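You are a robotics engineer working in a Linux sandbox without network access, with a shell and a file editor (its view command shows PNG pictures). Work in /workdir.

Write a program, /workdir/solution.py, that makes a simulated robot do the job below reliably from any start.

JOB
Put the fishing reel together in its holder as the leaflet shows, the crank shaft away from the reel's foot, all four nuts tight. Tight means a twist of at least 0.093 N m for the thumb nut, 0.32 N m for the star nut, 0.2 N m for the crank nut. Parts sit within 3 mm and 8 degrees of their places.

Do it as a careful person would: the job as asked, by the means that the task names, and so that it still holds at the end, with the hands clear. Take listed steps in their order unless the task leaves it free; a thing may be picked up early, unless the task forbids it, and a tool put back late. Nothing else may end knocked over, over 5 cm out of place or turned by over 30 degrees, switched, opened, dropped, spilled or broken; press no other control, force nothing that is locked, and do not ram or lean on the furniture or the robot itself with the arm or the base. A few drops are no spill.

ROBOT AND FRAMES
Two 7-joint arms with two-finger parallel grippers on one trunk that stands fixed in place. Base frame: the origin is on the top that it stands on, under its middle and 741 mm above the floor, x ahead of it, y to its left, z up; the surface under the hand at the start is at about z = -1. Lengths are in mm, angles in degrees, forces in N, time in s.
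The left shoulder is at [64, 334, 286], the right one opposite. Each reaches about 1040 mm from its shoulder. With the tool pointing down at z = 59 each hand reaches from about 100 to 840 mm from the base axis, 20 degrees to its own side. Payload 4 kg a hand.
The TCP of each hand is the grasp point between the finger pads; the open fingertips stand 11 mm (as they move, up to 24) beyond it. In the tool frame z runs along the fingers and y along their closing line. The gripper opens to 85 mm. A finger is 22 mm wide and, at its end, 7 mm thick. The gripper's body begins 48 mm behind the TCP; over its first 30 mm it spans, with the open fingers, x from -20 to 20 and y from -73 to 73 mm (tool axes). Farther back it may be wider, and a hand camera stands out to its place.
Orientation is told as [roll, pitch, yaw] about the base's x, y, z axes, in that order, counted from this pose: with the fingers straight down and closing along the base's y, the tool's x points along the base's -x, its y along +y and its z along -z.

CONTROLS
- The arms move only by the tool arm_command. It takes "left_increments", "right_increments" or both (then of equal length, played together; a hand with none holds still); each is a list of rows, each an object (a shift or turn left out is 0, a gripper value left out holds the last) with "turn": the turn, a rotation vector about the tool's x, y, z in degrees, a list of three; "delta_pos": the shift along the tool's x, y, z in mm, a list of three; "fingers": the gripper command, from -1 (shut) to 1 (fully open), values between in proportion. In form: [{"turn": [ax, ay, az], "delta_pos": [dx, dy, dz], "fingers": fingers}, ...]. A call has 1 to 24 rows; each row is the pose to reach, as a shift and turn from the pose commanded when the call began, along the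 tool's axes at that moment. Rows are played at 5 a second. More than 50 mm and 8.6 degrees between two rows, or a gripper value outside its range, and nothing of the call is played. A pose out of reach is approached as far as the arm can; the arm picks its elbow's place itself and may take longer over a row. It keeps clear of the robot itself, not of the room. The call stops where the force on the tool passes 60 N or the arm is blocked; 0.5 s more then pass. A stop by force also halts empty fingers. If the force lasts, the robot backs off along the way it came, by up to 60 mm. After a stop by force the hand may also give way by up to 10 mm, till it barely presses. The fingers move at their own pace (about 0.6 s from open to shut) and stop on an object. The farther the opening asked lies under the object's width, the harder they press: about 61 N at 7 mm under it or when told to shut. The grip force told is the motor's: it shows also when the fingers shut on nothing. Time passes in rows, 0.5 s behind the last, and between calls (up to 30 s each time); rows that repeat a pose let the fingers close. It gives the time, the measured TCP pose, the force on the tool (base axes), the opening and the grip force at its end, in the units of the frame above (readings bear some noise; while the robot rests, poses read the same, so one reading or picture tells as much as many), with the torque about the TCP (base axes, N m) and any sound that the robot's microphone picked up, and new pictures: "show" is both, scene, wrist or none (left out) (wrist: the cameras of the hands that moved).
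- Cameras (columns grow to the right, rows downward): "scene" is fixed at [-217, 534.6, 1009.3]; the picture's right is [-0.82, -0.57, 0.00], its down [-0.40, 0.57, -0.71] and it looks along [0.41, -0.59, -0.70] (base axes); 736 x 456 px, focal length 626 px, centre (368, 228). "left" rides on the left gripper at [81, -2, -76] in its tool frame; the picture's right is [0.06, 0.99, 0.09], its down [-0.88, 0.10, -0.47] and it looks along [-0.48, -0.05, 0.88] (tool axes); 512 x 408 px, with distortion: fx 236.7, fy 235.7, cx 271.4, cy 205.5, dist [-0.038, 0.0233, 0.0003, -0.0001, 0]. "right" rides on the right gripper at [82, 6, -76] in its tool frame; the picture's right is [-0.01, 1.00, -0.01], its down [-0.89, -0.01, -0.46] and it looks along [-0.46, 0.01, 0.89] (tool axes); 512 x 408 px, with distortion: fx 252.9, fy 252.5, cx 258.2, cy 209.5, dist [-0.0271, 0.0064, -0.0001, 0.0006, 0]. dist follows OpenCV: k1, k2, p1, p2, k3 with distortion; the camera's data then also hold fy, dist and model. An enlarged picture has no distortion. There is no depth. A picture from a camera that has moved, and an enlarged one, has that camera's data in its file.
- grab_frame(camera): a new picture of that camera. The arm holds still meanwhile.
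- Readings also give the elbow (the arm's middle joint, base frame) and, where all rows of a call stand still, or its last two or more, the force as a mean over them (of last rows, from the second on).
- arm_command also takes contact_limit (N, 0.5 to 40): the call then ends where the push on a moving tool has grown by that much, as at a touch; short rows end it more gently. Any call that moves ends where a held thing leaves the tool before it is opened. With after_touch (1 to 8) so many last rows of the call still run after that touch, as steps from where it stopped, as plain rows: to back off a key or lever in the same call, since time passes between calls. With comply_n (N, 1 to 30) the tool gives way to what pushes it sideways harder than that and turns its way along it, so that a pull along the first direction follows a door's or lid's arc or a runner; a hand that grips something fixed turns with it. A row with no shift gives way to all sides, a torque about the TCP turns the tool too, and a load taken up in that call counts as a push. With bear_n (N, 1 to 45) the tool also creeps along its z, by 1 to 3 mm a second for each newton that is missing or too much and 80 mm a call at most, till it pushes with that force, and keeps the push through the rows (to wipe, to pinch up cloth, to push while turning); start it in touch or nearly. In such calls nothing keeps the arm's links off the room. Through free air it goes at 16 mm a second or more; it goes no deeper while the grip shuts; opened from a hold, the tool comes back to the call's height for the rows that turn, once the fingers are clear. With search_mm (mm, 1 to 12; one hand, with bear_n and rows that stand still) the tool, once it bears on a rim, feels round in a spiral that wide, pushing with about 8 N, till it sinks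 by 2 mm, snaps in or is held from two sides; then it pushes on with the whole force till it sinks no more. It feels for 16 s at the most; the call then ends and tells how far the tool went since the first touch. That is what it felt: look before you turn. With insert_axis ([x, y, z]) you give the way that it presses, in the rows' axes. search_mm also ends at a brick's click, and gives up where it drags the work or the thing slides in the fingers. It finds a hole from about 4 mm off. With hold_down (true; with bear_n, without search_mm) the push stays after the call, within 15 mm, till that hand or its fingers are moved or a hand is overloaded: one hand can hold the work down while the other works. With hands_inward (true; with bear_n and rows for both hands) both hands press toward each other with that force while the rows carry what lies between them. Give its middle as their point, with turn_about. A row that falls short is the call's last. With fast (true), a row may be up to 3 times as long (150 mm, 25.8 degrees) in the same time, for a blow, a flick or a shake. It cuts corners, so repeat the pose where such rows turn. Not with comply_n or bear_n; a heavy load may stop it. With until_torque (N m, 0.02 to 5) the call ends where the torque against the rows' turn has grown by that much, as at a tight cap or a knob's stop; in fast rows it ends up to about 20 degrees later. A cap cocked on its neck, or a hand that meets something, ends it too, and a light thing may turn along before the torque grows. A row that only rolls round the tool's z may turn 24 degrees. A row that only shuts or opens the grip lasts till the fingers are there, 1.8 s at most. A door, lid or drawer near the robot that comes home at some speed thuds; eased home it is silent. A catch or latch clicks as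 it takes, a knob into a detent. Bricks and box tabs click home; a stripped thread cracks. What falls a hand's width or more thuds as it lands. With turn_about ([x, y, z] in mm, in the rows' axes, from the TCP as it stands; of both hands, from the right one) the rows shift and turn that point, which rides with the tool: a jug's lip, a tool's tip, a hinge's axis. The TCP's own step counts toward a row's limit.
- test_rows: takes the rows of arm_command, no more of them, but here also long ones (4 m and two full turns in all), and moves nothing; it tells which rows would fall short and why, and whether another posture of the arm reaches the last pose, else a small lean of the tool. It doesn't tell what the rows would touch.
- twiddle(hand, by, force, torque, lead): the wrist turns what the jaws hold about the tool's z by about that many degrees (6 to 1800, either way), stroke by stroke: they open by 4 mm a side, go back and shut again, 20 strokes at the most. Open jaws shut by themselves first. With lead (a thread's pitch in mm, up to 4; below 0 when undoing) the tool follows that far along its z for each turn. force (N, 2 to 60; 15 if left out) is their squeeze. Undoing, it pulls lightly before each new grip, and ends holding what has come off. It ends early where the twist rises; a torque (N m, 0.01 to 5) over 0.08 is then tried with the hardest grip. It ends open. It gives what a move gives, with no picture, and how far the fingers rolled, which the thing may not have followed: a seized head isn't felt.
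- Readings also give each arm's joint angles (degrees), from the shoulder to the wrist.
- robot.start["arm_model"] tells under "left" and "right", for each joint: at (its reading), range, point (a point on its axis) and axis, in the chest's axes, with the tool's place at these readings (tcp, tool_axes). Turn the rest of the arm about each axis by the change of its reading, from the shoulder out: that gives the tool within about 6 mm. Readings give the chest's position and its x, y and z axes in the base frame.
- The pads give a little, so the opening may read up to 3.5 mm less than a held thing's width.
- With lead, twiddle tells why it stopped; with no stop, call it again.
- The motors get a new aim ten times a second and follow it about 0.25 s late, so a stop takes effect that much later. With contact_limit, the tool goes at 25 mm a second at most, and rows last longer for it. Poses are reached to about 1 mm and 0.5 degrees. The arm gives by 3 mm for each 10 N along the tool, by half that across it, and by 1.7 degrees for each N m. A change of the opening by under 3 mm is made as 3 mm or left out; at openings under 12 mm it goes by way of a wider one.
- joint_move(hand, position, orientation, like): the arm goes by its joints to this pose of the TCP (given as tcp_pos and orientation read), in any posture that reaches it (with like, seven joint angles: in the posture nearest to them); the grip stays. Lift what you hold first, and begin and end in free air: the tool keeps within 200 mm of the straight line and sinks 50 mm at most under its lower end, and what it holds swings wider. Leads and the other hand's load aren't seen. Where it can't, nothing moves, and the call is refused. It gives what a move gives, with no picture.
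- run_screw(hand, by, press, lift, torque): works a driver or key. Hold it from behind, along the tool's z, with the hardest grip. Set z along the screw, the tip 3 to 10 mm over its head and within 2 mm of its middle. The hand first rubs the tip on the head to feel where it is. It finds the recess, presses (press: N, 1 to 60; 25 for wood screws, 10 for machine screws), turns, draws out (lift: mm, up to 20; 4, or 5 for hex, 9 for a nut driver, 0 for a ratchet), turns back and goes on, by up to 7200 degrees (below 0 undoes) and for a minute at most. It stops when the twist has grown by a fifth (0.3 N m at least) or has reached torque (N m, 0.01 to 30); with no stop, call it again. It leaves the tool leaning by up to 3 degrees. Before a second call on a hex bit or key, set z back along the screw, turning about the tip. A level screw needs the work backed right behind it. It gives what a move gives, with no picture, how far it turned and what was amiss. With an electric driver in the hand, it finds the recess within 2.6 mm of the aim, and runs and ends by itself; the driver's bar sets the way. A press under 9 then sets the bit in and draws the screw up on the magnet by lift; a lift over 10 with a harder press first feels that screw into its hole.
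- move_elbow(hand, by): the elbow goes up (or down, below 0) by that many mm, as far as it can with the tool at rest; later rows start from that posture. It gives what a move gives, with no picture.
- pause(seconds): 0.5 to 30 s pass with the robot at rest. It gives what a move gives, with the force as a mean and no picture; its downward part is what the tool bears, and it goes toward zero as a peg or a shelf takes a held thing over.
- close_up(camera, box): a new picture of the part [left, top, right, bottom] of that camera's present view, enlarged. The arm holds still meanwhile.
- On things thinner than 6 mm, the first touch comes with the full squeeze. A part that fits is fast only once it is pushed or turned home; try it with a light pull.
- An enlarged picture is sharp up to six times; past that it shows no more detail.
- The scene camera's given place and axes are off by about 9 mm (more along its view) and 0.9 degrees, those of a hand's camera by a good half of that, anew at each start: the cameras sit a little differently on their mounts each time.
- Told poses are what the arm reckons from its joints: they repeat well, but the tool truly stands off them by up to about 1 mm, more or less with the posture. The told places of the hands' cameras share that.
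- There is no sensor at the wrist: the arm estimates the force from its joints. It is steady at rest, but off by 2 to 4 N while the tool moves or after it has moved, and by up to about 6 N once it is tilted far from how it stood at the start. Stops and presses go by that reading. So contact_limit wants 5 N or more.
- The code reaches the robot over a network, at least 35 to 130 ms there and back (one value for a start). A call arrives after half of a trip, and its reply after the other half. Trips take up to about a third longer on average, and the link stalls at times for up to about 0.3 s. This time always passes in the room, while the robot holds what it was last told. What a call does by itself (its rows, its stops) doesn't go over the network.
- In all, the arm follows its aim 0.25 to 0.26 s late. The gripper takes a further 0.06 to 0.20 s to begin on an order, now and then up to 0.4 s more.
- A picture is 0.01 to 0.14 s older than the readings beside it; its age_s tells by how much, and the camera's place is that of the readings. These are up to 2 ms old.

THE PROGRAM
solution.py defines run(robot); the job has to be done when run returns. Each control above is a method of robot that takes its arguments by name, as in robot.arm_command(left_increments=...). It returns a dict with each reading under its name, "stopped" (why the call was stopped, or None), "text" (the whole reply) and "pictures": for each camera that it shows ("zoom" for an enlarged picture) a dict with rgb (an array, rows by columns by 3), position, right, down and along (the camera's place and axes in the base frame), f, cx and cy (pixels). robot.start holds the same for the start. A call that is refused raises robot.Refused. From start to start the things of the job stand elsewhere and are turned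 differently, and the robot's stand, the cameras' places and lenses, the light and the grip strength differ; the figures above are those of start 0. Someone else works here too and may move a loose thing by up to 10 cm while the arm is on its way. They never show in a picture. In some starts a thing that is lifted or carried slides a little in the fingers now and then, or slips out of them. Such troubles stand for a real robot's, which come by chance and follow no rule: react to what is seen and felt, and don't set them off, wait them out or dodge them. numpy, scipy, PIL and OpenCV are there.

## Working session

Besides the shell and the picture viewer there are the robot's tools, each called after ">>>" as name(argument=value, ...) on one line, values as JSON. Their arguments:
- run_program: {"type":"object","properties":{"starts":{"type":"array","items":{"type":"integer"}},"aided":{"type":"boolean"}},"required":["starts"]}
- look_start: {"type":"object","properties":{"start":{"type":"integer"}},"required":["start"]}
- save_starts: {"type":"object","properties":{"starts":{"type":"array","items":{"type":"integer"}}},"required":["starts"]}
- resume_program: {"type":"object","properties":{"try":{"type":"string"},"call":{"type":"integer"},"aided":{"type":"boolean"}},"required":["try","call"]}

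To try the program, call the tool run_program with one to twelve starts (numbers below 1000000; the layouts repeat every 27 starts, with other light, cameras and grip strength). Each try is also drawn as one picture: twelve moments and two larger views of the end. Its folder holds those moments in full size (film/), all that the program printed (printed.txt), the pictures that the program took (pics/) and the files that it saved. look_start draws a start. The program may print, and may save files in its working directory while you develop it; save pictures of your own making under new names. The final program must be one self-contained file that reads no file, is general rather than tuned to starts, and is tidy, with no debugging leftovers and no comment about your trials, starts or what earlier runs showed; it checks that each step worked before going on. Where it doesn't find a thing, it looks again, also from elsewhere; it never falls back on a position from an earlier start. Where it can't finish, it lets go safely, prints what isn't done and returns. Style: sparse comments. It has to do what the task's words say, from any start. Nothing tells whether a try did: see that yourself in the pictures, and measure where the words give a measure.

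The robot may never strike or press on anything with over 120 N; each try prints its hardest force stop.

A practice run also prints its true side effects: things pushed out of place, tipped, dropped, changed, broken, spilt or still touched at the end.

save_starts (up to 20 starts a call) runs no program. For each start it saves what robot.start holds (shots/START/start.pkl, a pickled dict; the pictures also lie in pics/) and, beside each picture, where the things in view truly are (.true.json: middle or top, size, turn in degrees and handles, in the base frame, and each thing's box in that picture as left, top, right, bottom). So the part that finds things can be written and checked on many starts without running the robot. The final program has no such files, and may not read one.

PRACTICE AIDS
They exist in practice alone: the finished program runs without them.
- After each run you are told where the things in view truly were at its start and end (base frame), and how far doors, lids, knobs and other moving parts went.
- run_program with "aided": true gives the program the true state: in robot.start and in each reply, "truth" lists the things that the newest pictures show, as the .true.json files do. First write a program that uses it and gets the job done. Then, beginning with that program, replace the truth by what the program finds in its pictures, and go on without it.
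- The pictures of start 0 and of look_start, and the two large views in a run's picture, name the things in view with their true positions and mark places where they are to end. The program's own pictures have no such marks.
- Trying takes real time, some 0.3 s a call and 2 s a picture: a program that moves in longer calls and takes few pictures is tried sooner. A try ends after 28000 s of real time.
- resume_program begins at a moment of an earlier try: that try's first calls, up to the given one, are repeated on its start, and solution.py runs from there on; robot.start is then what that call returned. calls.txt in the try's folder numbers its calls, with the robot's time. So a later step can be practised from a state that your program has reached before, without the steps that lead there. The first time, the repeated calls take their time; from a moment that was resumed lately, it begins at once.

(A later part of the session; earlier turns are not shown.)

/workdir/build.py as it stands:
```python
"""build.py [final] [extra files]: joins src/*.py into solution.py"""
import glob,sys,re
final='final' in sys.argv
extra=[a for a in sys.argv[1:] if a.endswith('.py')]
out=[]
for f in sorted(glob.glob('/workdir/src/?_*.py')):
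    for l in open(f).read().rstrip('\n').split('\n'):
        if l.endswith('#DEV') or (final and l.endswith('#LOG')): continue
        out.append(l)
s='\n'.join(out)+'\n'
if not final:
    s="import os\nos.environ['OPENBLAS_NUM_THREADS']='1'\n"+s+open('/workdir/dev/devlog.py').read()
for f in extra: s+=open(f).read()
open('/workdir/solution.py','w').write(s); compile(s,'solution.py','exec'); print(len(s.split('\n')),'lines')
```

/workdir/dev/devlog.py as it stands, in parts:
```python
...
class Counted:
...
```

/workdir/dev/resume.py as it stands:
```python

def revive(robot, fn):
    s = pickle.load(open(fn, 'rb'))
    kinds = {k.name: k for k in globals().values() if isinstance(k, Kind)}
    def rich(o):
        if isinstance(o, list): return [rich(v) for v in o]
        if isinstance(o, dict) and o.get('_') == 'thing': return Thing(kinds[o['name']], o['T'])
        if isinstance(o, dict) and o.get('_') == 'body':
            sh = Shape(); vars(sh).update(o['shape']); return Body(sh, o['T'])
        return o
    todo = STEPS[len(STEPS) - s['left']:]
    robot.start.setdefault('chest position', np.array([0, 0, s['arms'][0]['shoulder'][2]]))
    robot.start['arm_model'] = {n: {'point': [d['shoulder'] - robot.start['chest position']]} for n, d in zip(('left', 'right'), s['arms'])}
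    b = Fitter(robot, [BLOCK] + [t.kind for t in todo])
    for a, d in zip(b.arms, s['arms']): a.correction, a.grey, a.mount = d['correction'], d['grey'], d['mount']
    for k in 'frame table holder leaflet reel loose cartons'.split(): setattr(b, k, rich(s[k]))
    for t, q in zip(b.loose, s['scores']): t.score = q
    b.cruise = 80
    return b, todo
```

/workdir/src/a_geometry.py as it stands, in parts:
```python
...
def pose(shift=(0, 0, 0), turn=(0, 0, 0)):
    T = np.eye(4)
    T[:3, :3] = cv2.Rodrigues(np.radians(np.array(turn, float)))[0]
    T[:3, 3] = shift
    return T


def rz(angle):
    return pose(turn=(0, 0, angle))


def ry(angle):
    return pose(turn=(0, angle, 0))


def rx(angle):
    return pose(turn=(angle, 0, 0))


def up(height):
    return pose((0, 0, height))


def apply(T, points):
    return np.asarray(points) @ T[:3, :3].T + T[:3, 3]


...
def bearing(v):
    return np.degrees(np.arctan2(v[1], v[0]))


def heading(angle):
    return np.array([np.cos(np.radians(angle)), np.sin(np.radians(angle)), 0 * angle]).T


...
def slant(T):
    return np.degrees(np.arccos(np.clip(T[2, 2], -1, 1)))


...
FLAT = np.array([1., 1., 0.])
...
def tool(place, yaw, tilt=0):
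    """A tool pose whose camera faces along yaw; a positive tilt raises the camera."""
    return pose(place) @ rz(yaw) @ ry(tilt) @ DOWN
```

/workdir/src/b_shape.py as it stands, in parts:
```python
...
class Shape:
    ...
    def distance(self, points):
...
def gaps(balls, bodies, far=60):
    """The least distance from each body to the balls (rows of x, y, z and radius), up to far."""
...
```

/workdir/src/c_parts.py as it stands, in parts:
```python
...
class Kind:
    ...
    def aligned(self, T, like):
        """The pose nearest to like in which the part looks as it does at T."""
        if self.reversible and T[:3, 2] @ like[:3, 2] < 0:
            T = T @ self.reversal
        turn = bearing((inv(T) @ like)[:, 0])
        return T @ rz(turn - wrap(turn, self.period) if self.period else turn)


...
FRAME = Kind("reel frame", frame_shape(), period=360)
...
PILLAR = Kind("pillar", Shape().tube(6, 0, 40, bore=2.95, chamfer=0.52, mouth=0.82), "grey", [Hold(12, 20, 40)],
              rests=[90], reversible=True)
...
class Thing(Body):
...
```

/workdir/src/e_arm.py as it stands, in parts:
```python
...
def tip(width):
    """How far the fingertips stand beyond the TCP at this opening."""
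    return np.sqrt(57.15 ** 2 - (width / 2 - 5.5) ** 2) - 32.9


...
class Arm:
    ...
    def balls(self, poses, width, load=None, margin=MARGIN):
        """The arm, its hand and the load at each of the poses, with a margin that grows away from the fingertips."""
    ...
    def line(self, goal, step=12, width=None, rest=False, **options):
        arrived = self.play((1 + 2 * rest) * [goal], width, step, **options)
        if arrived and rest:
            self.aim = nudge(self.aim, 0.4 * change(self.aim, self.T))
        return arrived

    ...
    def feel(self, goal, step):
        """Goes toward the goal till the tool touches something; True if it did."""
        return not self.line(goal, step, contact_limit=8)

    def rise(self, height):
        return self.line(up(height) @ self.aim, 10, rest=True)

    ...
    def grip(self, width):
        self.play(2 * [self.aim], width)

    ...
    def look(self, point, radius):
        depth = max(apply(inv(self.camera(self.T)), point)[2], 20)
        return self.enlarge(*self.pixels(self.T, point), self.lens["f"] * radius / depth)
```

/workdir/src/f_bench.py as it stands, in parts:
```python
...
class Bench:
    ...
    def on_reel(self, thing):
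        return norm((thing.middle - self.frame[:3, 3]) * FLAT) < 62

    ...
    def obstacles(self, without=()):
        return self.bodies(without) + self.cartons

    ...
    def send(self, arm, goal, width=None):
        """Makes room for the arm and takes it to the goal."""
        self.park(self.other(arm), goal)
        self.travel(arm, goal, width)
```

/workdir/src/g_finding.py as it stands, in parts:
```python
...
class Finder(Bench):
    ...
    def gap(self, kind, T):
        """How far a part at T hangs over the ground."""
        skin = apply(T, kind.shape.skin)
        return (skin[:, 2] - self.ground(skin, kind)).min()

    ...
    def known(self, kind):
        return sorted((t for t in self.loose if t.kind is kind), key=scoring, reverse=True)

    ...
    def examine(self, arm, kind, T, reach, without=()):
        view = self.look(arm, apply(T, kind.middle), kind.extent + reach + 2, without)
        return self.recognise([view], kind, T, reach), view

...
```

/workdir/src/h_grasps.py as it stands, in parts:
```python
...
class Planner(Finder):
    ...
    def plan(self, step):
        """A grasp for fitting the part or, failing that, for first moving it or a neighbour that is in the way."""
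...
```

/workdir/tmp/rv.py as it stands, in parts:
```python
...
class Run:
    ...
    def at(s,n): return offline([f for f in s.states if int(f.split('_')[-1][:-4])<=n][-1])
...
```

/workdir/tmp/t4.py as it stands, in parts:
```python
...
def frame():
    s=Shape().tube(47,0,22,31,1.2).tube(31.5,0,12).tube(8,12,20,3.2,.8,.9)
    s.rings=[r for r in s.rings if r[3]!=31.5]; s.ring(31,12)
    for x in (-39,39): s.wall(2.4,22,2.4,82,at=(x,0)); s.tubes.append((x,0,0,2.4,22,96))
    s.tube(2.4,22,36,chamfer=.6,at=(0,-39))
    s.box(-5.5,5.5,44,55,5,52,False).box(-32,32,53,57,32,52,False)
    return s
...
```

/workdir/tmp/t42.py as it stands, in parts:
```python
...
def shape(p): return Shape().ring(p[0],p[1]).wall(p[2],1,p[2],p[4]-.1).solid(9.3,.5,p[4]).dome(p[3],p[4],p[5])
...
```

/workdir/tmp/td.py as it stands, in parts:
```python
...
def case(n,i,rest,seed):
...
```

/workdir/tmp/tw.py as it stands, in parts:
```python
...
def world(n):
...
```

```bash
cd /workdir && cat > dev/x9.py <<'E'

def run(robot):
    robot = Counted(robot)
    b, todo = revive(robot, '/workdir/runs/039_start205/state_350.pkl')
    arm = b.arms[0]
    t = b.known(PILLAR)[0]
    t.T = up(-b.gap(PILLAR, t.T)) @ t.T
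    for shift, lift in ((0, 1), (0, 2), (-5, 1), (-5, 2), (5, 1)):
        T = tool(t.middle * FLAT + (b.frame[2, 3] + 20) * Z, bearing(t.T[:, 2]) + 90) @ pose((shift, 0, 0)) @ up(-tip(47))
        cl = gaps(arm.balls([up(3) @ T, T @ up(-20), T @ up(-40)], 47, margin=0), b.obstacles([t])).min()
        print(shift, lift, 'clear', round(cl, 1), apply(inv(b.frame), t.middle).round(1))
        if cl < 1: continue
        b.send(arm, T @ up(-100), 47)
        arm.line(T @ up(-8), 6, rest=True, contact_limit=10)
        touched = arm.feel(up(-4) @ T, 1)
        z0 = arm.T[2, 3] - T[2, 3]; f0 = arm.force
        arm.rise(lift); z1 = arm.T[2, 3] - T[2, 3]; f1 = arm.force
        arm.grip(0); arm.grip(0)
        w = arm.width; z2 = arm.T[2, 3] - T[2, 3]; f = arm.force
        here = arm.aim
        arm.look(t.middle, 40)
        ok = arm.rise(15); arm.look(t.middle, 40)
        print('  ', touched, np.round([z0, z1, z2], 1), w, f0, f1, f, ok, arm.width)
        arm.feel(up(1.5) @ here, 2); arm.grip(47); arm.line(T @ up(-100), rest=True)
        seen, _ = b.examine(arm, PILLAR, t.T, 10, [t]); t.T = PILLAR.aligned(up(-b.gap(PILLAR, seen.T)) @ seen.T, t.T)
E
python3 build.py dev/resume.py dev/x9.py
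```

```text
2407 lines
```

>>> resume_program(try="039_start205", call=350, aided=true)

```text
start 205: the program ran to its end; ended at 441 s after 2 calls; force stops 0; side effects: none; picture: runs/041_start205/film.png
truly, at the start (base frame, mm): spacer pillar middle [431.0, -34.0, 11.0], turned 148.0 degrees; spacer pillar middle [465.0, -198.0, 11.0], turned -141.0 degrees; spacer pillar middle [256.0, -447.0, 11.0], turned -77.0 degrees; line spool middle [366.0, -48.0, 30.0], turned -89.0 degrees; bridge plate middle [221.0, -19.0, 23.0], turned -114.0 degrees; small gear middle [180.0, -368.0, -3.0], turned -58.0 degrees; large gear middle [489.0, -213.0, -5.0], turned -139.0 degrees; drag collar middle [173.0, -209.0, 0.0], turned 62.0 degrees; gear cover middle [466.0, -321.0, 4.0], turned -65.0 degrees; double crank middle [458.0, -542.0, 6.0], turned -88.0 degrees; thumb nut middle [243.0, -420.0, -2.0], turned 44.0 degrees; thumb nut middle [328.0, -185.0, -2.0], turned -81.0 degrees; crank nut middle [334.0, -488.0, -1.0], turned 152.0 degrees; leaflet middle [644.0, -204.0, 123.0], turned -83.0 degrees; spool block middle [367.0, -83.0, 4.0], turned -89.0 degrees; reel frame middle [323.0, -311.0, 55.0], turned -86.0 degrees
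truly, at the end (base frame, mm): spacer pillar middle [316.0, -274.0, 47.0], turned 77.0 degrees; spacer pillar middle [322.0, -351.0, 47.0], turned -122.0 degrees; spacer pillar middle [326.0, -299.0, 23.0], turned -107.0 degrees; line spool middle [366.0, -48.0, 30.0], turned -89.0 degrees; bridge plate middle [221.0, -19.0, 23.0], turned -114.0 degrees; small gear middle [180.0, -368.0, -3.0], turned -58.0 degrees; large gear middle [489.0, -213.0, -5.0], turned -139.0 degrees; drag collar middle [173.0, -209.0, 0.0], turned 62.0 degrees; gear cover middle [466.0, -321.0, 4.0], turned -65.0 degrees; double crank middle [458.0, -542.0, 6.0], turned -88.0 degrees; thumb nut middle [243.0, -420.0, -2.0], turned 44.0 degrees; thumb nut middle [328.0, -185.0, -2.0], turned -81.0 degrees; star nut middle [145.0, -534.0, -3.0], turned 75.0 degrees; crank nut middle [334.0, -488.0, -1.0], turned 152.0 degrees; reel frame middle [324.0, -312.0, 55.0], turned -85.0 degrees; spool block middle [367.0, -83.0, 4.0], turned -89.0 degrees
0 1 clear -0.4 [-11.9   7.7  15.5]
0 2 clear -0.4 [-11.9   7.7  15.5]
-5 1 clear -1.8 [-11.9   7.7  15.5]
-5 2 clear -1.8 [-11.9   7.7  15.5]
5 1 clear 0.2 [-11.9   7.7  15.5]
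```

```bash
cd /workdir/tmp && cat > t90.py <<'E'
from rv import *
R=Run('039_start205'); b=R.at(350)
t=[q for q in b.known(PILLAR) if b.on_reel(q)][0]
t.T=up(-b.gap(PILLAR,t.T))@t.T
arm=b.arms[0]
for shift in (-9,0,5,9):
    T=tool(t.middle+4.5*Z,bearing(t.T[:,2])+90)@pose((shift,0,0))@up(-tip(40))
    for back in (1,20,40,80):
        B=arm.balls([T@up(-back)],47,margin=0); d=FRAME.shape.distance(apply(inv(b.frame),B[:,:3]))-B[:,3]; i=d.argmin()
        print(shift,back,round(d[i],1),apply(inv(b.frame),B[i,:3]),apply(inv(T@up(-back)),B[i,:3]),B[i,3])
E
python3 t90.py
```

```text
-9 1 -1.8 [-7.96 42.22 31.91] [ -0.   -33.5   11.34] 4.0
-9 20 0.9 [-7.96 42.28 50.91] [ -0.   -33.5   11.34] 4.0
-9 40 4.4 [-39.09  -6.68  61.06] [-11.    23.5   21.34] 0.0
-9 80 6.6 [-39.09  -6.56 101.06] [-11.    23.5   21.34] 0.0
0 1 -0.4 [-3.31 40.43 44.31] [ -4.   -33.5   -1.06] 4.0
0 20 0.9 [-5.56 45.62 46.9 ] [ -8.   -37.5   15.34] 0.0
0 40 6.2 [-38.16  -6.93 100.06] [-19.    23.5  -17.66] 0.0
0 80 11.7 [-30.72  -9.86 101.07] [-11.    23.5   21.34] 0.0
5 1 0.3 [-0.91 43.73 27.9 ] [ -8.   -37.5   15.34] 0.0
5 20 0.9 [-0.91 43.79 46.9 ] [ -8.   -37.5   15.34] 0.0
5 40 9.0 [-33.51  -8.76 100.07] [-19.    23.5  -17.66] 0.0
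5 80 16.0 [-26.07 -11.69 101.08] [-11.    23.5   21.34] 0.0
9 1 1.7 [ 2.81 42.26 27.91] [ -8.   -37.5   15.34] 0.0
9 20 1.7 [ 2.81 42.33 46.91] [ -8.   -37.5   15.34] 0.0
9 40 12.2 [-29.79 -10.23 100.07] [-19.    23.5  -17.66] 0.0
9 80 19.6 [-22.35 -13.16 101.08] [-11.    23.5   21.34] 0.0
```

```bash
cd /workdir && sed -i 's/for shift, lift in .*/for shift, lift in ((9, 1), (9, 2), (8, 1), (8, 2)):/; s/if cl < 1: continue/if cl < 0.5: continue/' dev/x9.py && python3 build.py dev/resume.py dev/x9.py
```

```text
2407 lines
```

>>> resume_program(try="039_start205", call=350, aided=true)

```text
start 205: the program ran to its end; ended at 548 s after 73 calls; force stops 0; side effects: none; picture: runs/042_start205/film.png
truly, at the start (base frame, mm): spacer pillar middle [431.0, -34.0, 11.0], turned 148.0 degrees; spacer pillar middle [465.0, -198.0, 11.0], turned -141.0 degrees; spacer pillar middle [256.0, -447.0, 11.0], turned -77.0 degrees; line spool middle [366.0, -48.0, 30.0], turned -89.0 degrees; bridge plate middle [221.0, -19.0, 23.0], turned -114.0 degrees; small gear middle [180.0, -368.0, -3.0], turned -58.0 degrees; large gear middle [489.0, -213.0, -5.0], turned -139.0 degrees; drag collar middle [173.0, -209.0, 0.0], turned 62.0 degrees; gear cover middle [466.0, -321.0, 4.0], turned -65.0 degrees; double crank middle [458.0, -542.0, 6.0], turned -88.0 degrees; thumb nut middle [243.0, -420.0, -2.0], turned 44.0 degrees; thumb nut middle [328.0, -185.0, -2.0], turned -81.0 degrees; crank nut middle [334.0, -488.0, -1.0], turned 152.0 degrees; leaflet middle [644.0, -204.0, 123.0], turned -83.0 degrees; spool block middle [367.0, -83.0, 4.0], turned -89.0 degrees; reel frame middle [323.0, -311.0, 55.0], turned -86.0 degrees
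truly, at the end (base frame, mm): spacer pillar middle [315.0, -274.0, 47.0], turned 67.0 degrees; spacer pillar middle [322.0, -352.0, 47.0], turned -123.0 degrees; spacer pillar middle [331.0, -307.0, 23.0], turned -137.0 degrees; line spool middle [366.0, -48.0, 30.0], turned -89.0 degrees; bridge plate middle [221.0, -19.0, 23.0], turned -114.0 degrees; small gear middle [180.0, -368.0, -3.0], turned -58.0 degrees; large gear middle [489.0, -213.0, -5.0], turned -139.0 degrees; drag collar middle [173.0, -209.0, 0.0], turned 62.0 degrees; gear cover middle [466.0, -321.0, 4.0], turned -65.0 degrees; double crank middle [458.0, -542.0, 6.0], turned -88.0 degrees; thumb nut middle [243.0, -420.0, -2.0], turned 44.0 degrees; thumb nut middle [328.0, -185.0, -2.0], turned -81.0 degrees; star nut middle [145.0, -534.0, -3.0], turned 75.0 degrees; crank nut middle [334.0, -488.0, -1.0], turned 152.0 degrees; reel frame middle [323.0, -312.0, 55.0], turned -85.0 degrees; spool block middle [367.0, -83.0, 4.0], turned -89.0 degrees
9 1 clear 1.7 [-11.9   7.7  15.5]
   False [-0.2 -0.1  1.4] 39.5 [-2.  -0.9  6.8] [-2.4 -1.   5.7] [-1.7 -0.4  6.6] True 39.5
9 2 clear 1.0 [-11.9   8.5  15.5]
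   False [-0.2 -0.1  3.2] 0.0 [ 2.  -0.6  6.9] [1.5 0.  4.9] [ 1.6 -0.7  2.6] True 0.0
8 1 clear 1.9 [-12.3  11.5  22.7]
   False [ 0.  -0.1  1.2] 39.2 [-0.2 -0.5  7.1] [-1.   1.   6.5] [-0.2 -0.4  6.4] True 39.2
8 2 clear 1.9 [-10.3  10.6  15.5]
   False [-0.3  0.   4.4] 0.0 [-0.9 -0.1  8.2] [-0.8 -0.5  6.3] [ 0.4 -0.5  4.2] False 0.0
```

```bash
cd /workdir/tmp && cat ed.py; cat t85.py; cat off.py
```

```text
def _p(fn): return fn if '.' in fn else '/workdir/src/%s.py'%fn
def sub(fn,a,b):
    fn=_p(fn); s=open(fn).read(); assert s.count(a)==1,(fn,a,s.count(a)); open(fn,'w').write(s.replace(a,b))
def between(fn,a,b,new):
    fn=_p(fn); s=open(fn).read(); i=s.index(a); j=s.index(b,i) if b else len(s); open(fn,'w').write(s[:i]+new+s[j:])
"""parts pushed against holder/block: t85.py seed n [kind]"""
from td import *
def wall_case(n,i,rest,seed):
    b,st,t=case(n,i,rest,seed); b.loose.remove(t); rng=np.random.default_rng(seed); kind=st.kind
    def free(t):
        pts=np.vstack([apply(t.T,t.shape.skin),t.middle])+.3*Z
        return gaps(np.c_[pts,np.zeros(len(pts))],b.obstacles()).min()>0.2
    for _ in range(100):
        goal=([b.holder]*2+b.known(BLOCK))[rng.integers(2+len(b.known(BLOCK)))].T[:3,3]*FLAT+b.table*Z
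        d=heading(rng.uniform(0,360)); R=rz(rng.uniform(0,360))@kind.resting(rx(rest))
        t=Thing(kind,pose(goal+170*d)@R,.6)
        if not free(t): continue
        for r in np.arange(170,0,-1):
            u=Thing(kind,pose(goal+r*d)@R,.6)
            if not free(u): break
            t=u
        b.loose.append(t); return b,st,t
if __name__=='__main__':
    seed=int(sys.argv[1]); rng=np.random.default_rng(seed)
    for i,st in enumerate(STEPS):
        if i in (0,1,9) or len(sys.argv)>3 and not re.search(sys.argv[3],st.kind.name): continue
        for rest in (0,*st.kind.rests):
            res=[]; t0=time.time()
            for j in range(int(sys.argv[2])):
                n=int(rng.integers(27)); sd=int(rng.integers(1000))
                if not world(n): continue
                b,st,t=wall_case(n,i,rest,sd)
                try: g=b.plan(st); res.append('E' if isinstance(g,EndGrasp) else 'c' if g.thing is not t else 'r' if g.seat is None else 'd')
                except Trouble as e: res.append('[F%d,%d,%d,%d]'%(n,i,rest,sd))
            print(st.kind.name,rest,' '.join(res),round(time.time()-t0),'s',flush=True)
from ld import *
import builtins,time
builtins.log=lambda *a: print(*[round(float(v), 2) if isinstance(v, float) else v for v in a]); builtins.six=lambda T: np.r_[T[:3,3],turn_of(T)]
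builtins.truly=lambda *a:''; builtins.note_reply=builtins.snap=builtins.keep=lambda *a,**k: None
from j_assembly import *
def offline(fn):
    s=rich(pickle.load(open(fn,'rb')))
    b=Fitter.__new__(Fitter); b.arms=[]
    for name,d in zip(('left','right'),s['arms']):
        a=Arm.__new__(Arm); vars(a).update(d); a.name=name; a.side=1 if name=='left' else -1; a.aim=a.T; a.load=a.load_seen=None; a.width=85; a.sag=0
        a.lens['rgb']=np.zeros((408,512,3),'u1'); a.joints=a.posture(a.T)
        w=a.wrist(a.T); l=np.radians(a.joints[1]); a.elbow=a.shoulder+UPPER_ARM*(np.sin(l)*unit(w*FLAT)+np.cos(l)*Z)
        b.arms.append(a)
    for k in 'frame table holder leaflet reel loose cartons'.split(): setattr(b,k,s[k])
    for t,q in zip(b.loose,s['scores']): t.score=q
    b.trunk=[Body(MAST,np.eye(4))]+[Body(COLUMN,pose(a.shoulder)) for a in b.arms]
    b.cruise=80; b.failed=[]; b.margin=MARGIN; b.stands=[]; b.decoys=[]; b.able=b.arms; b.moves=0; b.overviews=[]
    b.todo=STEPS[len(STEPS)-s['left']:]; b.wanted=[BLOCK]+[t.kind for t in b.todo]
    return b
```

```bash
cd /workdir && grep -v '#LOG$' src/g_finding.py
```

```text
from f_bench import *  #DEV


# ---------------------------------------------------------------- finding things

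CELL = 50
FAINT, LIKELY, FAIR, SURE = 0.16, 0.25, 0.35, 0.42


def matches(views, shapes, poses, reach, step):
    """The scores and poses, best first, at which the shapes agree with the views within reach of any of the poses."""
    shifts = lattice(reach, step)
    scores = np.array([np.mean([agreement(view, shape, T, shifts, step) for view in views for shape in shapes], axis=0)
                       for T in poses])
    while scores.max() > -1:
        i, j = np.unravel_index(scores.argmax(), scores.shape)
        yield float(scores[i, j]), pose(shifts[j]) @ poses[i]
        scores[:, norm(shifts - shifts[j], axis=1) < 2.5 * step] = -1


def best_match(views, shapes, poses, reach, step):
    return next(matches(views, shapes, poses, reach, step))


def refine(views, shapes, T, spread, reaches, about=(0, 0, 0)):
    def moved(x):
        return nudge(T @ pose(about), x) @ inv(pose(about))

    pairs = list(product(views, shapes))
    return moved(fit(pairs, lambda x: len(pairs) * [moved(x)], spread, reaches)[0])


def spun(kind, T, period, step):
    """T turned about the vertical through the part's middle, in turns that move its rim by step."""
    period = 360 if 10 < slant(T) < 170 else period
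    count = max(1, round(np.radians(period) * kind.extent / step))
    middle = pose(apply(T, kind.middle))
    return [middle @ rz(period * k / count) @ inv(middle) @ T for k in range(count)]


def lowered(views, T, drop):
    """T taken down by drop along the line of sight."""
    toward = sum(view.eye - T[:3, 3] for view in views)
    return pose(-drop * toward / toward[2]) @ T


def tinted(view, kind, T, shifts):
    uv = view.project(apply(T, kind.spots) + shifts[:, None])
    return sample(view.colours[kind.colour].view(np.uint8), uv).mean(1) > 0.45


def settle(views, kind, T, rise, lean):
    """The part as the views show it, given roughly where it is."""
    step = max(kind.step / 3.5, 2 * views[0].scale(T[:3, 3]), kind.extent / 40)
    if kind.sketch is not kind.shape:
        count = round(np.radians(kind.period) * kind.radius / step)
        _, T = best_match(views, [kind.shape], [T @ rz(kind.period * k / count) for k in range(count)], 3, step)
    T = refine(views, [kind.shape], T, (3, 3, rise, lean, lean, 5), (1.5 * kind.step, 1.5 * step, 0.7), kind.middle)
    scores = []
    for view in views:
        own = refine([view], [kind.shape], T, (1, 1, 0.3, 0.1, 0.1, 0.1), (1.5, 0.7)) if views[1:] else T
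        scores.append(likeness(view, kind.shape, own) * (1 if tinted(view, kind, own, np.zeros((1, 3)))[0] else 0.7))
    return Thing(kind, T, float(np.mean(scores)))


def evidence(views, thing):
    """Rates one pose of a part against others: the more edges it explains, and the steadier it lies, the better."""
    edges = sum(len(thing.shape.edges(thing.local(view.eye), 1)[0]) for view in views)
    return thing.score * edges ** 0.3 * (1 + 0.15 * thing.kind.rests_at(slant(thing.T)))


def locate(views, kind, T, reach, spin=True, rise=1, lean=0.3):
    """The part as the views show it, sought within reach of T: turned any way round if it may spin,
    about rise above or below, and tipped by about lean."""
    toward = unit(sum(view.eye - T[:3, 3] for view in views))
    poses = [pose(d * toward) @ P for P in (spun(kind, T, kind.sketch_period, 2 * kind.step) if spin else [T])
             for d in ((-8, 0, 8, 16) if rise > 4 else (0,))]
    if lean > 2:
        _, level = best_match(views, [kind.sketch], poses, reach, kind.step)
        poses = [nudge(level @ pose(kind.middle), np.r_[0, 0, 0, angle * heading(way)]) @ pose(-kind.middle)
                 for angle in (12, 25, 38) for way in range(0, 360, 30)]
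        poses = [pose((apply(level - P, kind.shape.skin))[:, 2].max() * toward) @ P for P in poses]
    peaks = list(islice(matches(views, [kind.sketch], poses, reach, kind.step), 3))
    thing = max((settle(views, kind, P, rise, lean) for score, P in peaks if score > peaks[0][0] - 0.1), key=scoring)
    if kind.mirror:
        drop = (kind.bottom(thing.T @ kind.reversal) - kind.bottom(thing.T)) * (rise < 4)
        turned = settle(views, kind, lowered(views, thing.T, drop) @ kind.reversal, rise, lean)
        thing = turned if evidence(views, turned) > 1.06 * evidence(views, thing) else thing
    thing.T = kind.aligned(thing.T, T)
    return thing


def suspects(view, kind, rest, cell, ground):
    """The best score and pose for such a part within a cell of the bench."""
    shifts = lattice(CELL / 2, kind.step)
    shifts[:, 2] = ground(cell + shifts, kind) - cell[2]
    T = pose(cell) @ kind.resting(rx(rest))
    shifts, best = shifts[view.shows(apply(T, kind.middle) + 2 * Z + shifts)], (0, None)
    for P in spun(kind, T, kind.sketch_period, 2.5 * kind.step) if len(shifts) else ():
        likely = shifts[tinted(view, kind, P, shifts)]
        if len(likely):
            scores = agreement(view, kind.sketch, P, likely, kind.step, 60, screened=False)
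            if scores.max() > best[0]:
                best = scores.max(), pose(likely[scores.argmax()]) @ P
    return best


def busy(view, cell):
    uv = view.project(cell + 10 * Z + lattice(0.7 * CELL, 1.5))
    return np.percentile(norm(sample(view.directions(2), uv / 2), axis=1), 99) > 0.55


def overlap(a, b):
    return {a.kind, b.kind} != {BLOCK, SPOOL} and a.sunk_in([b]) + b.sunk_in([a]) > 0


def large_first(kinds):
    return sorted(set(kinds), key=lambda kind: (kind is not SPOOL, -kind.radius))


class Finder(Bench):
    def __init__(self, robot, wanted):
        super().__init__(robot)
        self.wanted, self.overviews, self.stands, self.decoys = wanted, [], [], []

    def cells(self):
        points = lattice(600, CELL) + (self.frame[:3, 3] * FLAT if self.reel else [300, 0, 0]) + self.table * Z
        if not self.leaflet:
            return points[(points[:, 0] > 0) & (points[:, 0] < 500)]
        depth = self.leaflet.local(points)[:, 1]
        points = points[(depth > -700) & (depth < (140 if self.cartons else -60))]
        for carton in self.cartons:
            points = points[carton.shape.distance(carton.local(points + 50 * Z)) > -CELL / 2]
        return points

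    def overview(self, arm):
        view, cells = arm.enlarge(), self.cells()
        view.screens += self.trunk + self.other(arm).links()
        cells = cells[view.shows(cells)]
        if len(cells) > 12:
            view.grey = arm.grey = np.median(sample(view.smooth, view.project(cells)), axis=0)
        self.overviews = self.overviews[:30] + [view]
        return view

    def sight_frame(self, arm):
        """Blue things in the arm's view, rated by how well they pass for the frame on its square holder."""
        wide, shapes = self.overview(arm), [DISH, HOLDER.shape]
        _, _, stats, middles = cv2.connectedComponentsWithStats(wide.colours["blue"].astype(np.uint8))
        for i in 1 + np.argsort(-stats[1:, 4])[:3]:
            spot = wide.on_level(middles[i], self.table + BOARD + 12) - 12 * Z
            if stats[i, 4] > 150 and norm(spot) < 900:
                view = arm.look(spot + 20 * Z, 130)
                _, T = best_match([view], shapes, [pose(spot) @ rz(a) for a in range(0, 90, 5)], 32, 4)
                T = refine([view], shapes, T, (8, 8, 10, 0.7, 0.7, 4), (7, 4, 2))
                score, T = best_match([view], shapes, [T], 0, 2.5)
                yield score, T

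    def find_frame(self):
        sightings = []
        for arm in self.arms:
            arm.line(up(390 - arm.aim[2, 3]) @ arm.aim, 30, OPEN, rest=True)
            sightings += self.sight_frame(arm)
        for arm in self.arms:
            T = arm.placed([np.clip(arm.coordinates(arm.aim)[0], -20, 20), 270, 400, 0, 0, 0, 0])
            arm.reach(T, arm.posture(T))
        for (azimuth, yaw), arm in product(((-25, 125), (-25, -125), (30, -125), (30, 125)), self.arms):
            if len(self.overviews) > 3 and max((score for score, _ in sightings), default=0) > 0.45:
                break
            self.travel(arm, arm.placed([arm.side * azimuth, 260, 390, 0, 0, 0, arm.side * yaw]))
            sightings += self.sight_frame(arm)
        score, T = max(sightings, key=first, default=(0, None))
        if score < 0.32:
            raise Trouble("the reel frame was not found")
        self.frame = pose(T[:3, 3] * FLAT + (self.table + BOARD) * Z) @ rz(bearing(T[:, 0]))
        self.reel, self.holder = [Thing(FRAME, np.eye(4))], Thing(HOLDER, self.frame)

    def find_leaflet(self):
        views = self.overviews + [View(self.robot.grab_frame(camera="scene")["pictures"]["scene"])]
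        around = [self.frame @ rz(a) @ pose((0, 330, -BOARD)) for a in range(0, 360, 3)]
        _, T = best_match(views, [LEAFLET.shape], around, 128, 8)
        self.leaflet = Thing(LEAFLET, T)
        self.measure_leaflet()

    def measure_leaflet(self):
        T = up(self.table - self.leaflet.T[2, 3]) @ self.leaflet.T
        self.leaflet.T = refine(self.overviews, [LEAFLET.shape], T, (10, 10, 0.1, 0.01, 0.01, 3), (12, 8, 5))

    def calibrate(self, arm):
        """Measures the frame and how the camera sits on the hand, from pictures all round and a touch."""
        centre, views = self.frame[:3, 3], []
        middle = arm.coordinates(tool(centre + 140 * Z, 0))
        turn = 1 if arm.coordinates(arm.aim)[6] > 0 else -1
        for out, rise, yaw in ((0, 80, 130), (0, 0, 130), (0, 0, 45), (0, 0, -45), (0, 0, -130), (55, 0, -80), (-55, 0, -80)):
            c = np.r_[middle[0], min(middle[1], 640) + out, middle[2] + rise, 0, 0, 0, turn * yaw]
            c[2] += max(0, 230 - c[1])
            self.send(arm, arm.placed(c), OPEN)
            views.append(arm.look(centre + 30 * Z, 95))
            self.overview(arm)
            self.cruise = 0

        def placing(x):
            error = inv(pose(x[6:9], x[9:]))
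            return [view.T @ error @ inv(view.told) @ nudge(self.frame, x) for view in views]

        def pixels(poses):
            return np.ravel([view.project(apply(T, 15 * Z)) for view, T in zip(views, poses)])

        spread = np.array([10, 10, 0.5, 0.1, 0.1, 3, 6, 6, 8, 0.6, 0.6, 0.6])
        seen = pixels(best_match([view], [DISH], [self.frame], 45, 3)[1] for view in views)
        x = least_squares(lambda x: np.r_[(pixels(placing(x)) - seen) / 3, x / spread], 0 * spread,
                          loss="soft_l1", x_scale=spread).x
        x, _ = fit([(view, DISH) for view in views], placing, spread, (8, 5, 3, 2), x)
        scores = [sum(agreement(view, FRAME.shape, T @ rz(yaw), np.zeros((1, 3)), 3, 400)[0]
                      for view, T in zip(views[::2], placing(x)[::2])) for yaw in range(0, 360, 3)]
        self.frame = self.frame @ rz(3 * np.argmax(scores))
        x, quality = fit([(view, FRAME.shape) for view in views], placing, spread, (4, 2, 1, 1), x)
        if quality < 0.45:
            raise Trouble("the reel frame could not be measured")
        arm.correction, self.frame = pose(x[6:9], x[9:]), nudge(self.frame, x)
        self.touch_rod(arm)
        self.cruise = LOOKOUT - 25
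        for view in views + self.overviews:
            view.T = view.told @ view.arm.correction
        level = pose(self.frame[:3, 3]) @ rz(bearing(self.frame[:, 0]))
        _, T = best_match(views[::2], [HOLDER.shape], [level @ rz(a) for a in range(-44, 45, 2)], 3, 3)
        self.holder.T = refine(views, [HOLDER.shape], T, (3, 3, 0.01, 0.01, 0.01, 2), (4, 2))
        self.table = self.frame[2, 3] - BOARD

    def touch_rod(self, arm):
        """Pictures leave open how high the cameras sit; a fingertip laid on a rod's end settles that."""
        yaw = bearing(-arm.aim[:, 0])
        rods = [tool(apply(self.frame, (*at, FRAME.height)), yaw) @ pose((0, 3, -tip(0))) for at in (ROD_A, ROD_B)]
        T = min(rods, key=arm.strain)
        if arm.strain(up(30) @ T) > 0.97 or arm.strain(T) > 0.97:
            return
        self.travel(arm, up(30) @ T, 0)
        if arm.feel(up(-14) @ T, 2) and arm.rise(4) and arm.feel(up(-8) @ arm.aim, 0.7):
            error = arm.T[2, 3] - T[2, 3]
            self.frame = up(error) @ self.frame
            for each in self.arms:
                each.correction = inv(each.mount) @ up(-error) @ each.mount @ each.correction
        arm.rise(30)

    def lookouts(self, cells, height=LOOKOUT):
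        """Poses high over the bench, each with the cells that its camera would show well."""
        obstacles, bodies = self.obstacles(), [body for body in self.bodies(self.loose + self.reel) if body is not self.holder]
        for arm, azimuth, radius, yaw in product(self.arms, range(-140, 141, 20), (220, 360, 500), range(-100, 101, 50)):
            T = arm.placed([azimuth, radius, self.table + height, 0, 0, 0, yaw])
            if arm.side * azimuth >= -80 and gaps(arm.balls([T], OPEN), obstacles).min() > 40:
                eye, uv = arm.camera(T)[:3, 3], arm.pixels(T, cells)
                shown = ((uv > 22) & (uv < np.array(arm.lens["rgb"].shape[1::-1]) - 22)).all(1)
                shown &= unit(eye - cells)[:, 2] > 0.72
                shown[shown] = in_sight(eye, cells[shown] + 10 * Z, bodies + [Body(finger_shape(OPEN), T)])
                yield arm, T, shown

    def ground(self, points, kind=None):
        """The height at which a part of this kind would rest at each point."""
        heights = [np.full(len(points), self.table)]
        for body in self.bodies([t for t in self.loose if t.kind is kind or t.score < SURE]):
            flat = isinstance(body, Thing) and body.kind in (HOLDER, BLOCK, FRAME, PLATE, COVER) and slant(body.T) < 5
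            if flat and norm(points - body.centre, axis=1).min() < 170:
                heights.append(body.T[2, 3] + body.shape.top(body.local(points)))
        return np.max(heights, axis=0)

    def gap(self, kind, T):
        """How far a part at T hangs over the ground."""
        skin = apply(T, kind.shape.skin)
        return (skin[:, 2] - self.ground(skin, kind)).min()

    def note(self, thing):
        """Keeps a sighting, unless the same spot or all parts of its kind are better accounted for."""
        def worth(t):
            return t.score + min(t.kind.extent, 50) / 400

        rivals = [t for t in self.loose if overlap(t, thing)]
        if thing.score > LIKELY and all(worth(t) < worth(thing) for t in rivals):
            self.loose = [t for t in self.loose if t not in rivals] + [thing]
            spare = self.known(thing.kind)[self.wanted.count(thing.kind):]
            self.loose = [t for t in self.loose if t not in spare]

    def known(self, kind):
        return sorted((t for t in self.loose if t.kind is kind), key=scoring, reverse=True)

    def missing(self, kind):
        return self.wanted.count(kind) - sum(t.score > SURE for t in self.known(kind))

    def recognise(self, views, kind, T, reach):
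        """The part within reach of T; it is taken as turned, raised or tipped only if that fits clearly better."""
        def bettered(margin, start, *freedom):
            other = locate(views, kind, start, reach, *freedom)
            raised = kind.bottom(other.T) - self.table
            possible = -4 < raised < (6 if kind is BLOCK else 140) and other.sunk_in(self.bodies(self.loose)) < 0.1
            return other if possible and other.score > thing.score + margin else thing

        thing = Thing(kind, T, 0)
        for good, margin, freedom in ((1, 0, (False, 1, 0.3)), (0.6, 0.05, (True, 1, 0.3)),
                                      (0.55, 0.08, (True, 6, 0.3)), (SURE, 0.13, (True, 3, 8))):
            if thing.score < good:
                thing = bettered(margin, T, *freedom)
        gap = self.gap(kind, thing.T)
        return bettered(0.02, lowered(views, thing.T, gap), False) if gap > 2 and thing.score > FAINT else thing

    def examine(self, arm, kind, T, reach, without=()):
        view = self.look(arm, apply(T, kind.middle), kind.extent + reach + 2, without)
        return self.recognise([view], kind, T, reach), view

    def identify(self, views, kind, place):
        """The part near this place, in whichever way it lies."""
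        spot = pose(place * FLAT + self.ground(place[None], kind)[0] * Z)
        things = [self.recognise(views, kind, spot @ kind.resting(rx(rest)), 14) for rest in (0, *kind.rests)]
        return max(things, key=lambda thing: evidence(views, thing))

    def study(self, thing):
        """Looks at a part from three sides, to learn how it lies and whether it is that part at all."""
        def merit(lookout):
            arm, T, shown = lookout
            ray = arm.camera(T)[:3, 3] - place
            apart = min([norm(unit(ray) - unit(view.eye - place)) for view in views] + [0.7])
            return 5 * shown[0] + 2 * apart - norm(ray) / 600 - norm(change(arm.aim, T)) / 900

        self.loose.remove(thing)
        kind, place, views = thing.kind, thing.middle, []
        lookouts = [lookout for height in (230, LOOKOUT) for lookout in self.lookouts(place[None], height)]
        for _ in range(6):
            if len(views) < 3:
                arm, T, _ = lookouts.pop(np.argmax([merit(lookout) for lookout in lookouts]))
                with suppress(Trouble):
                    self.send(arm, T, OPEN)
                    views.append(self.look(arm, place, kind.extent + 20, [t for t in self.loose if t.score < SURE]))
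        seen = self.identify(views, kind, place) if views else thing
        seen.certain = True
        self.note(seen)
        if seen.score < SURE:
            self.decoys.append(thing)

    def scan(self, arm, cells, sought):
        """Searches these cells from where the arm stands, for each (kind, rest) that is still missing."""
        wide, uv = self.overview(arm), arm.pixels(arm.T, cells + 10 * Z)
        middles = np.array([*product((0.195, 0.5, 0.805), repeat=2)]) * arm.lens["rgb"].shape[1::-1]
        nearest = norm(uv[:, None] - middles, axis=2).argmin(1)
        tiles = {i: arm.enlarge(*middles[i], 80) for i in set(nearest)}
        cells = [(cell, tiles[i]) for cell, i in zip(cells, nearest) if busy(tiles[i], cell)]
        for kind, rest in sought:
            if self.missing(kind) <= 0:
                continue
            screens = self.bodies([t for t in self.loose if t.score < SURE]) + self.other(arm).links() + self.decoys
            for view in [wide, *tiles.values()]:
                view.screens[1:] = screens
            found = [suspects(wide if kind.radius > 25 else tile, kind, rest, cell, self.ground) for cell, tile in cells]
            tried = []
            for _, T in sorted((f for f in found if f[0] > 0.2), key=lambda f: -f[0]):
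                doubtful = [t for t in self.loose if t.score < SURE]
                taken = any(overlap(t, Thing(kind, T)) for t in self.loose + tried if t not in doubtful)
                if not taken and self.missing(kind) > 0 and len(tried) < 2 + 2 * self.wanted.count(kind):
                    tried.append(Thing(kind, T))
                    thing, view = self.examine(arm, kind, T, 7, doubtful)
                    if not any(overlap(decoy, thing) for decoy in self.decoys):
                        self.note(thing)
        wide.screens[1:] = self.trunk + self.other(arm).links()

    def search(self, sought, stands, near=None, least=0):
        """Looks over the bench, or round one place, from fresh lookouts till nothing sought is missing."""
        cells = self.cells()
        centre, reach = (self.frame[:3, 3], 420) if near is None else (near, 110)
        weights = np.exp(-(norm((cells - centre) * FLAT, axis=1) / reach) ** 2)
        cells, weights = cells[weights > 0.07], weights[weights > 0.07]
        lookouts = list(self.lookouts(cells))
        for count in range(stands):
            if count >= least and all(self.missing(kind) <= 0 for kind, _ in sought):
                break

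            def gain(lookout):
                arm, T, shown = lookout
                used = sum(norm(arm.camera(T)[:3, 3] - eye) < 90 for eye in self.stands[-8:])
                return weights[shown].sum() * 0.6 ** used * np.exp(-norm(change(arm.aim, T)) / 3000)

            arm, T, shown = max(lookouts, key=gain)
            self.stands.append(arm.camera(T)[:3, 3])
            try:
                self.send(arm, T, OPEN)
            except Trouble:
                continue
            self.scan(arm, cells[shown], sought)
            weights[shown] *= 0.12

    def find_cartons(self):
        """The cartons beside the leaflet: footprints that look brown from all sides, taken as tall."""
        grid = np.mgrid[-850:850:8, -300:200:8, 4:5]
        points = apply(self.leaflet.T, grid.reshape(3, -1).T)
        votes = np.zeros(len(points))
        for view in self.overviews:
            mask = cv2.morphologyEx(view.colours["brown"].view(np.uint8), cv2.MORPH_CLOSE, np.ones((7, 7)))
            mask = ndimage.binary_fill_holes(mask).view(np.uint8)
            seen, seen_above = (view.shows(p) & in_sight(view.eye, p, [self.leaflet]) for p in (points, points + 65 * Z))
            brown, brown_above = (sample(mask, view.project(p)) > 0 for p in (points, points + 65 * Z))
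            votes += seen * ((brown & (brown_above | ~seen_above)) - 0.55)
        filled = (votes > 0) & (self.ground(points) < self.table + 5)
        labels, count = ndimage.label(ndimage.binary_opening(filled.reshape(grid.shape[1:3]), np.ones((3, 3))))
        feet = [points[labels.ravel() == i + 1] for i in range(count)]
        self.cartons = [Body(Shape().prism(foot[ConvexHull(foot[:, :2]).vertices, :2], -20, 305), up(self.table))
                        for foot in feet if len(foot) > 70 and self.leaflet.local(foot)[:, 1].max() > -50]

    def survey(self):
        self.find_frame()
        self.find_leaflet()
        for arm in self.arms:
            self.calibrate(arm)
        self.measure_leaflet()
        self.search([(kind, 0) for kind in large_first(self.wanted)] + [(SPOOL, 22), (PILLAR, 90), (BLOCK, 0)], 6, least=3)
        for thing in self.loose:
            thing.certain = thing.score > SURE and slant(thing.T) < 5
        self.find_cartons()
        self.cruise = 80
        for thing in list(filter(self.on_reel, self.loose)):
            if thing in self.loose:
                self.study(thing)

    def find(self, kind, near=None):
        """The known parts of this kind, after a search where need be: first round the place where one was lost."""
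        for place, stands in [(near, 3), (near, 2)] * (near is not None) + [(None, 6), (None, 6), (None, 0)]:
            for thing in self.known(kind):
                if not thing.certain and thing in self.loose:
                    self.study(thing)
            if self.missing(kind) <= 0 or place is None and any(thing.score > FAIR for thing in self.known(kind)):
                break
            self.search([(kind, rest) for rest in (0, *kind.rests)], stands, place)
        self.decoys = []
        return self.known(kind)

    def review(self, place):
        """Looks again for the parts round a place, any of which may have been moved."""
        things = [thing for thing in self.loose if norm(thing.middle - place) < 140]
        for thing in things:
            thing.score, thing.certain = LIKELY, False
        kinds = large_first(thing.kind for thing in things)
        self.search([(kind, 0) for kind in kinds] + [(kind, rest) for kind in kinds for rest in kind.rests], 3, place)
```

```bash
cd /workdir/tmp && cat td.py | head -40; cat > t91.py <<'E'
"""pillars in the frame's well: t91.py seed n [modes]"""
from td import *
def well_case(n,i,mode,seed):
    b,st,t=case(n,i,90,seed); b.loose.remove(t); rng=np.random.default_rng(seed)
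    a=np.arange(0,360,30); pts0=np.vstack([5.95*heading(a)+z*Z for z in np.linspace(.3,39.7,21)])
    def gap(T):
        p=apply(T,pts0); return gaps(np.c_[p,np.zeros(len(p))],b.obstacles()).min()
    for _ in range(5000):
        az=rng.uniform(0,360)
        if mode=='lie': L=pose((rng.uniform(14,17.7),rng.uniform(-3,3),16.05))@rx(90)@up(-20)
        elif mode=='up': L=pose((rng.uniform(14,25),0,10.05))
        elif mode=='lean':
            # lower end on the floor, lowered till it touches
            foot=pose((rng.uniform(12,27),0,0))@rz(rng.uniform(0,360)); L=None
            for s in np.arange(20,88,1.):
                P=foot@up(10.05+6*np.sin(np.radians(s)))@rx(s)
                if gap(b.frame@rz(az)@P)<0: break
                L=P
            if L is None or slant(L)>86 or slant(L)<50: continue
        elif mode=='top': L=pose((rng.uniform(14,22),rng.uniform(-4,4),25.4))@ry(86)@up(-20)
        T=b.frame@rz(az)@L
        if gap(T)>-.15:
            t=Thing(PILLAR,up(-.5*(mode!='up'))@T,.6); b.loose.append(t); return b,st,t
if __name__=='__main__':
    seed=int(sys.argv[1]); rng=np.random.default_rng(seed)
    for mode in sys.argv[3:] or ('lie','lean','top','up'):
        res=[]; t0=time.time()
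        for j in range(int(sys.argv[2])):
            n=int(rng.integers(27)); sd=int(rng.integers(1000)); i=int(rng.integers(3))
            if not world(n): continue
            b,st,t=well_case(n,i,mode,sd)
            try: g=b.plan(st); res.append(type(g).__name__[0] if type(g) is not Grasp else 'c' if g.thing is not t else 'r' if g.seat is None else 'd')
            except Trouble as e: res.append('[F%d,%d,%d s%d]'%(n,i,sd,slant(t.T)))
        print(mode,' '.join(res),round(time.time()-t0),'s',flush=True)
E
(OPENBLAS_NUM_THREADS=1 timeout 550 python3 t91.py 1 12 lie up & OPENBLAS_NUM_THREADS=1 timeout 550 python3 t91.py 1 12 lean top; wait)
```

```text
"""mock of fetching dropped parts: td.py seed n [kind]"""
from tw import *
class M2(Mock):
    def set_down(s,arm):
        s.g=arm.grasp; Mock.set_down(s,arm)
    def release(s,arm,o):
        if arm.load: s.lastT=arm.T@arm.load.T
        Mock.release(s,arm,o)
    def find(s,kind,near=None):
        if near is not None and len(s.known(kind))<1:
            T=s.lastT; a=slant(T); want=22 if kind is SPOOL and a<30 else a if kind.rests_at(a) else 0
            R=pose(turn=unit(swing(Z,T[:3,2])+1e-6)*(want-a))@pose(turn=turn_of(T))
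            s.loose.append(Thing(kind,pose((*near[:2],s.table))@kind.resting(R),.6))
        return s.known(kind)
def case(n,i,rest,seed):
    rng=np.random.default_rng(seed); b=world(n); b.__class__=M2
    for st in STEPS[:i]:
        k=b.known(st.kind)
        if k: b.loose.remove(k[0])
        b.wanted.remove(st.kind); b.reel.append(Thing(st.kind,pose((*st.at,st.home))))
    st=STEPS[i]; k=b.known(st.kind); src=k[0].middle if k else b.frame[:3,3]+250*heading(rng.uniform(0,360))
    for t in k: b.loose.remove(t)
    for _ in range(50):
        t=free_place(b,st.kind,rng,src+(b.frame[:3,3]-src)*rng.uniform(0,1)**2*.7,rest)
        if t and t.kind.bottom(t.T)<b.table+18 and np.ptp(b.ground(apply(t.T,t.shape.skin)))<1: break
    b.loose.append(t); return b,st,t
if __name__=='__main__':
    seed=int(sys.argv[1]); rng=np.random.default_rng(seed)
    for i,st in enumerate(STEPS):
        if i in (0,1,9) or len(sys.argv)>3 and not re.search(sys.argv[3],st.kind.name): continue
        for rest in (0,*st.kind.rests):
            res=[]; t0=time.time()
            for j in range(int(sys.argv[2])):
                n=int(rng.integers(27)); sd=int(rng.integers(1000)); EV.clear()
                if not world(n): continue
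                b,st,t=case(n,i,rest,sd); p=t.middle
                try: b.fetch(st); res.append(str(sum('relay' in e for e in EV)))
                except Trouble as e: res.append('[F%d %d,%d,%d,%d %s]'%(sum('relay' in e for e in EV),n,i,rest,sd,str(e).split()[-1]))
            print(st.kind.name,rest,' '.join(res),round(time.time()-t0),'s',flush=True)
lean r r [F22,0,948 s71] [F8,1,869 s59] r r r r r r [F3,2,453 s58] r 260 s
top r r E E r r E E r r r E 81 s
lie [F12,2,511 s90] [F25,0,34 s90] [F22,0,948 s90] [F8,1,869 s90] [F7,0,827 s90] [F11,1,643 s89] [F2,2,27 s90] [F20,1,837 s89] [F22,1,329 s89] [F21,0,123 s90] [F3,2,453 s90] [F3,1,383 s89] 421 s
up d d d d d d d d d d d r 13 s
```

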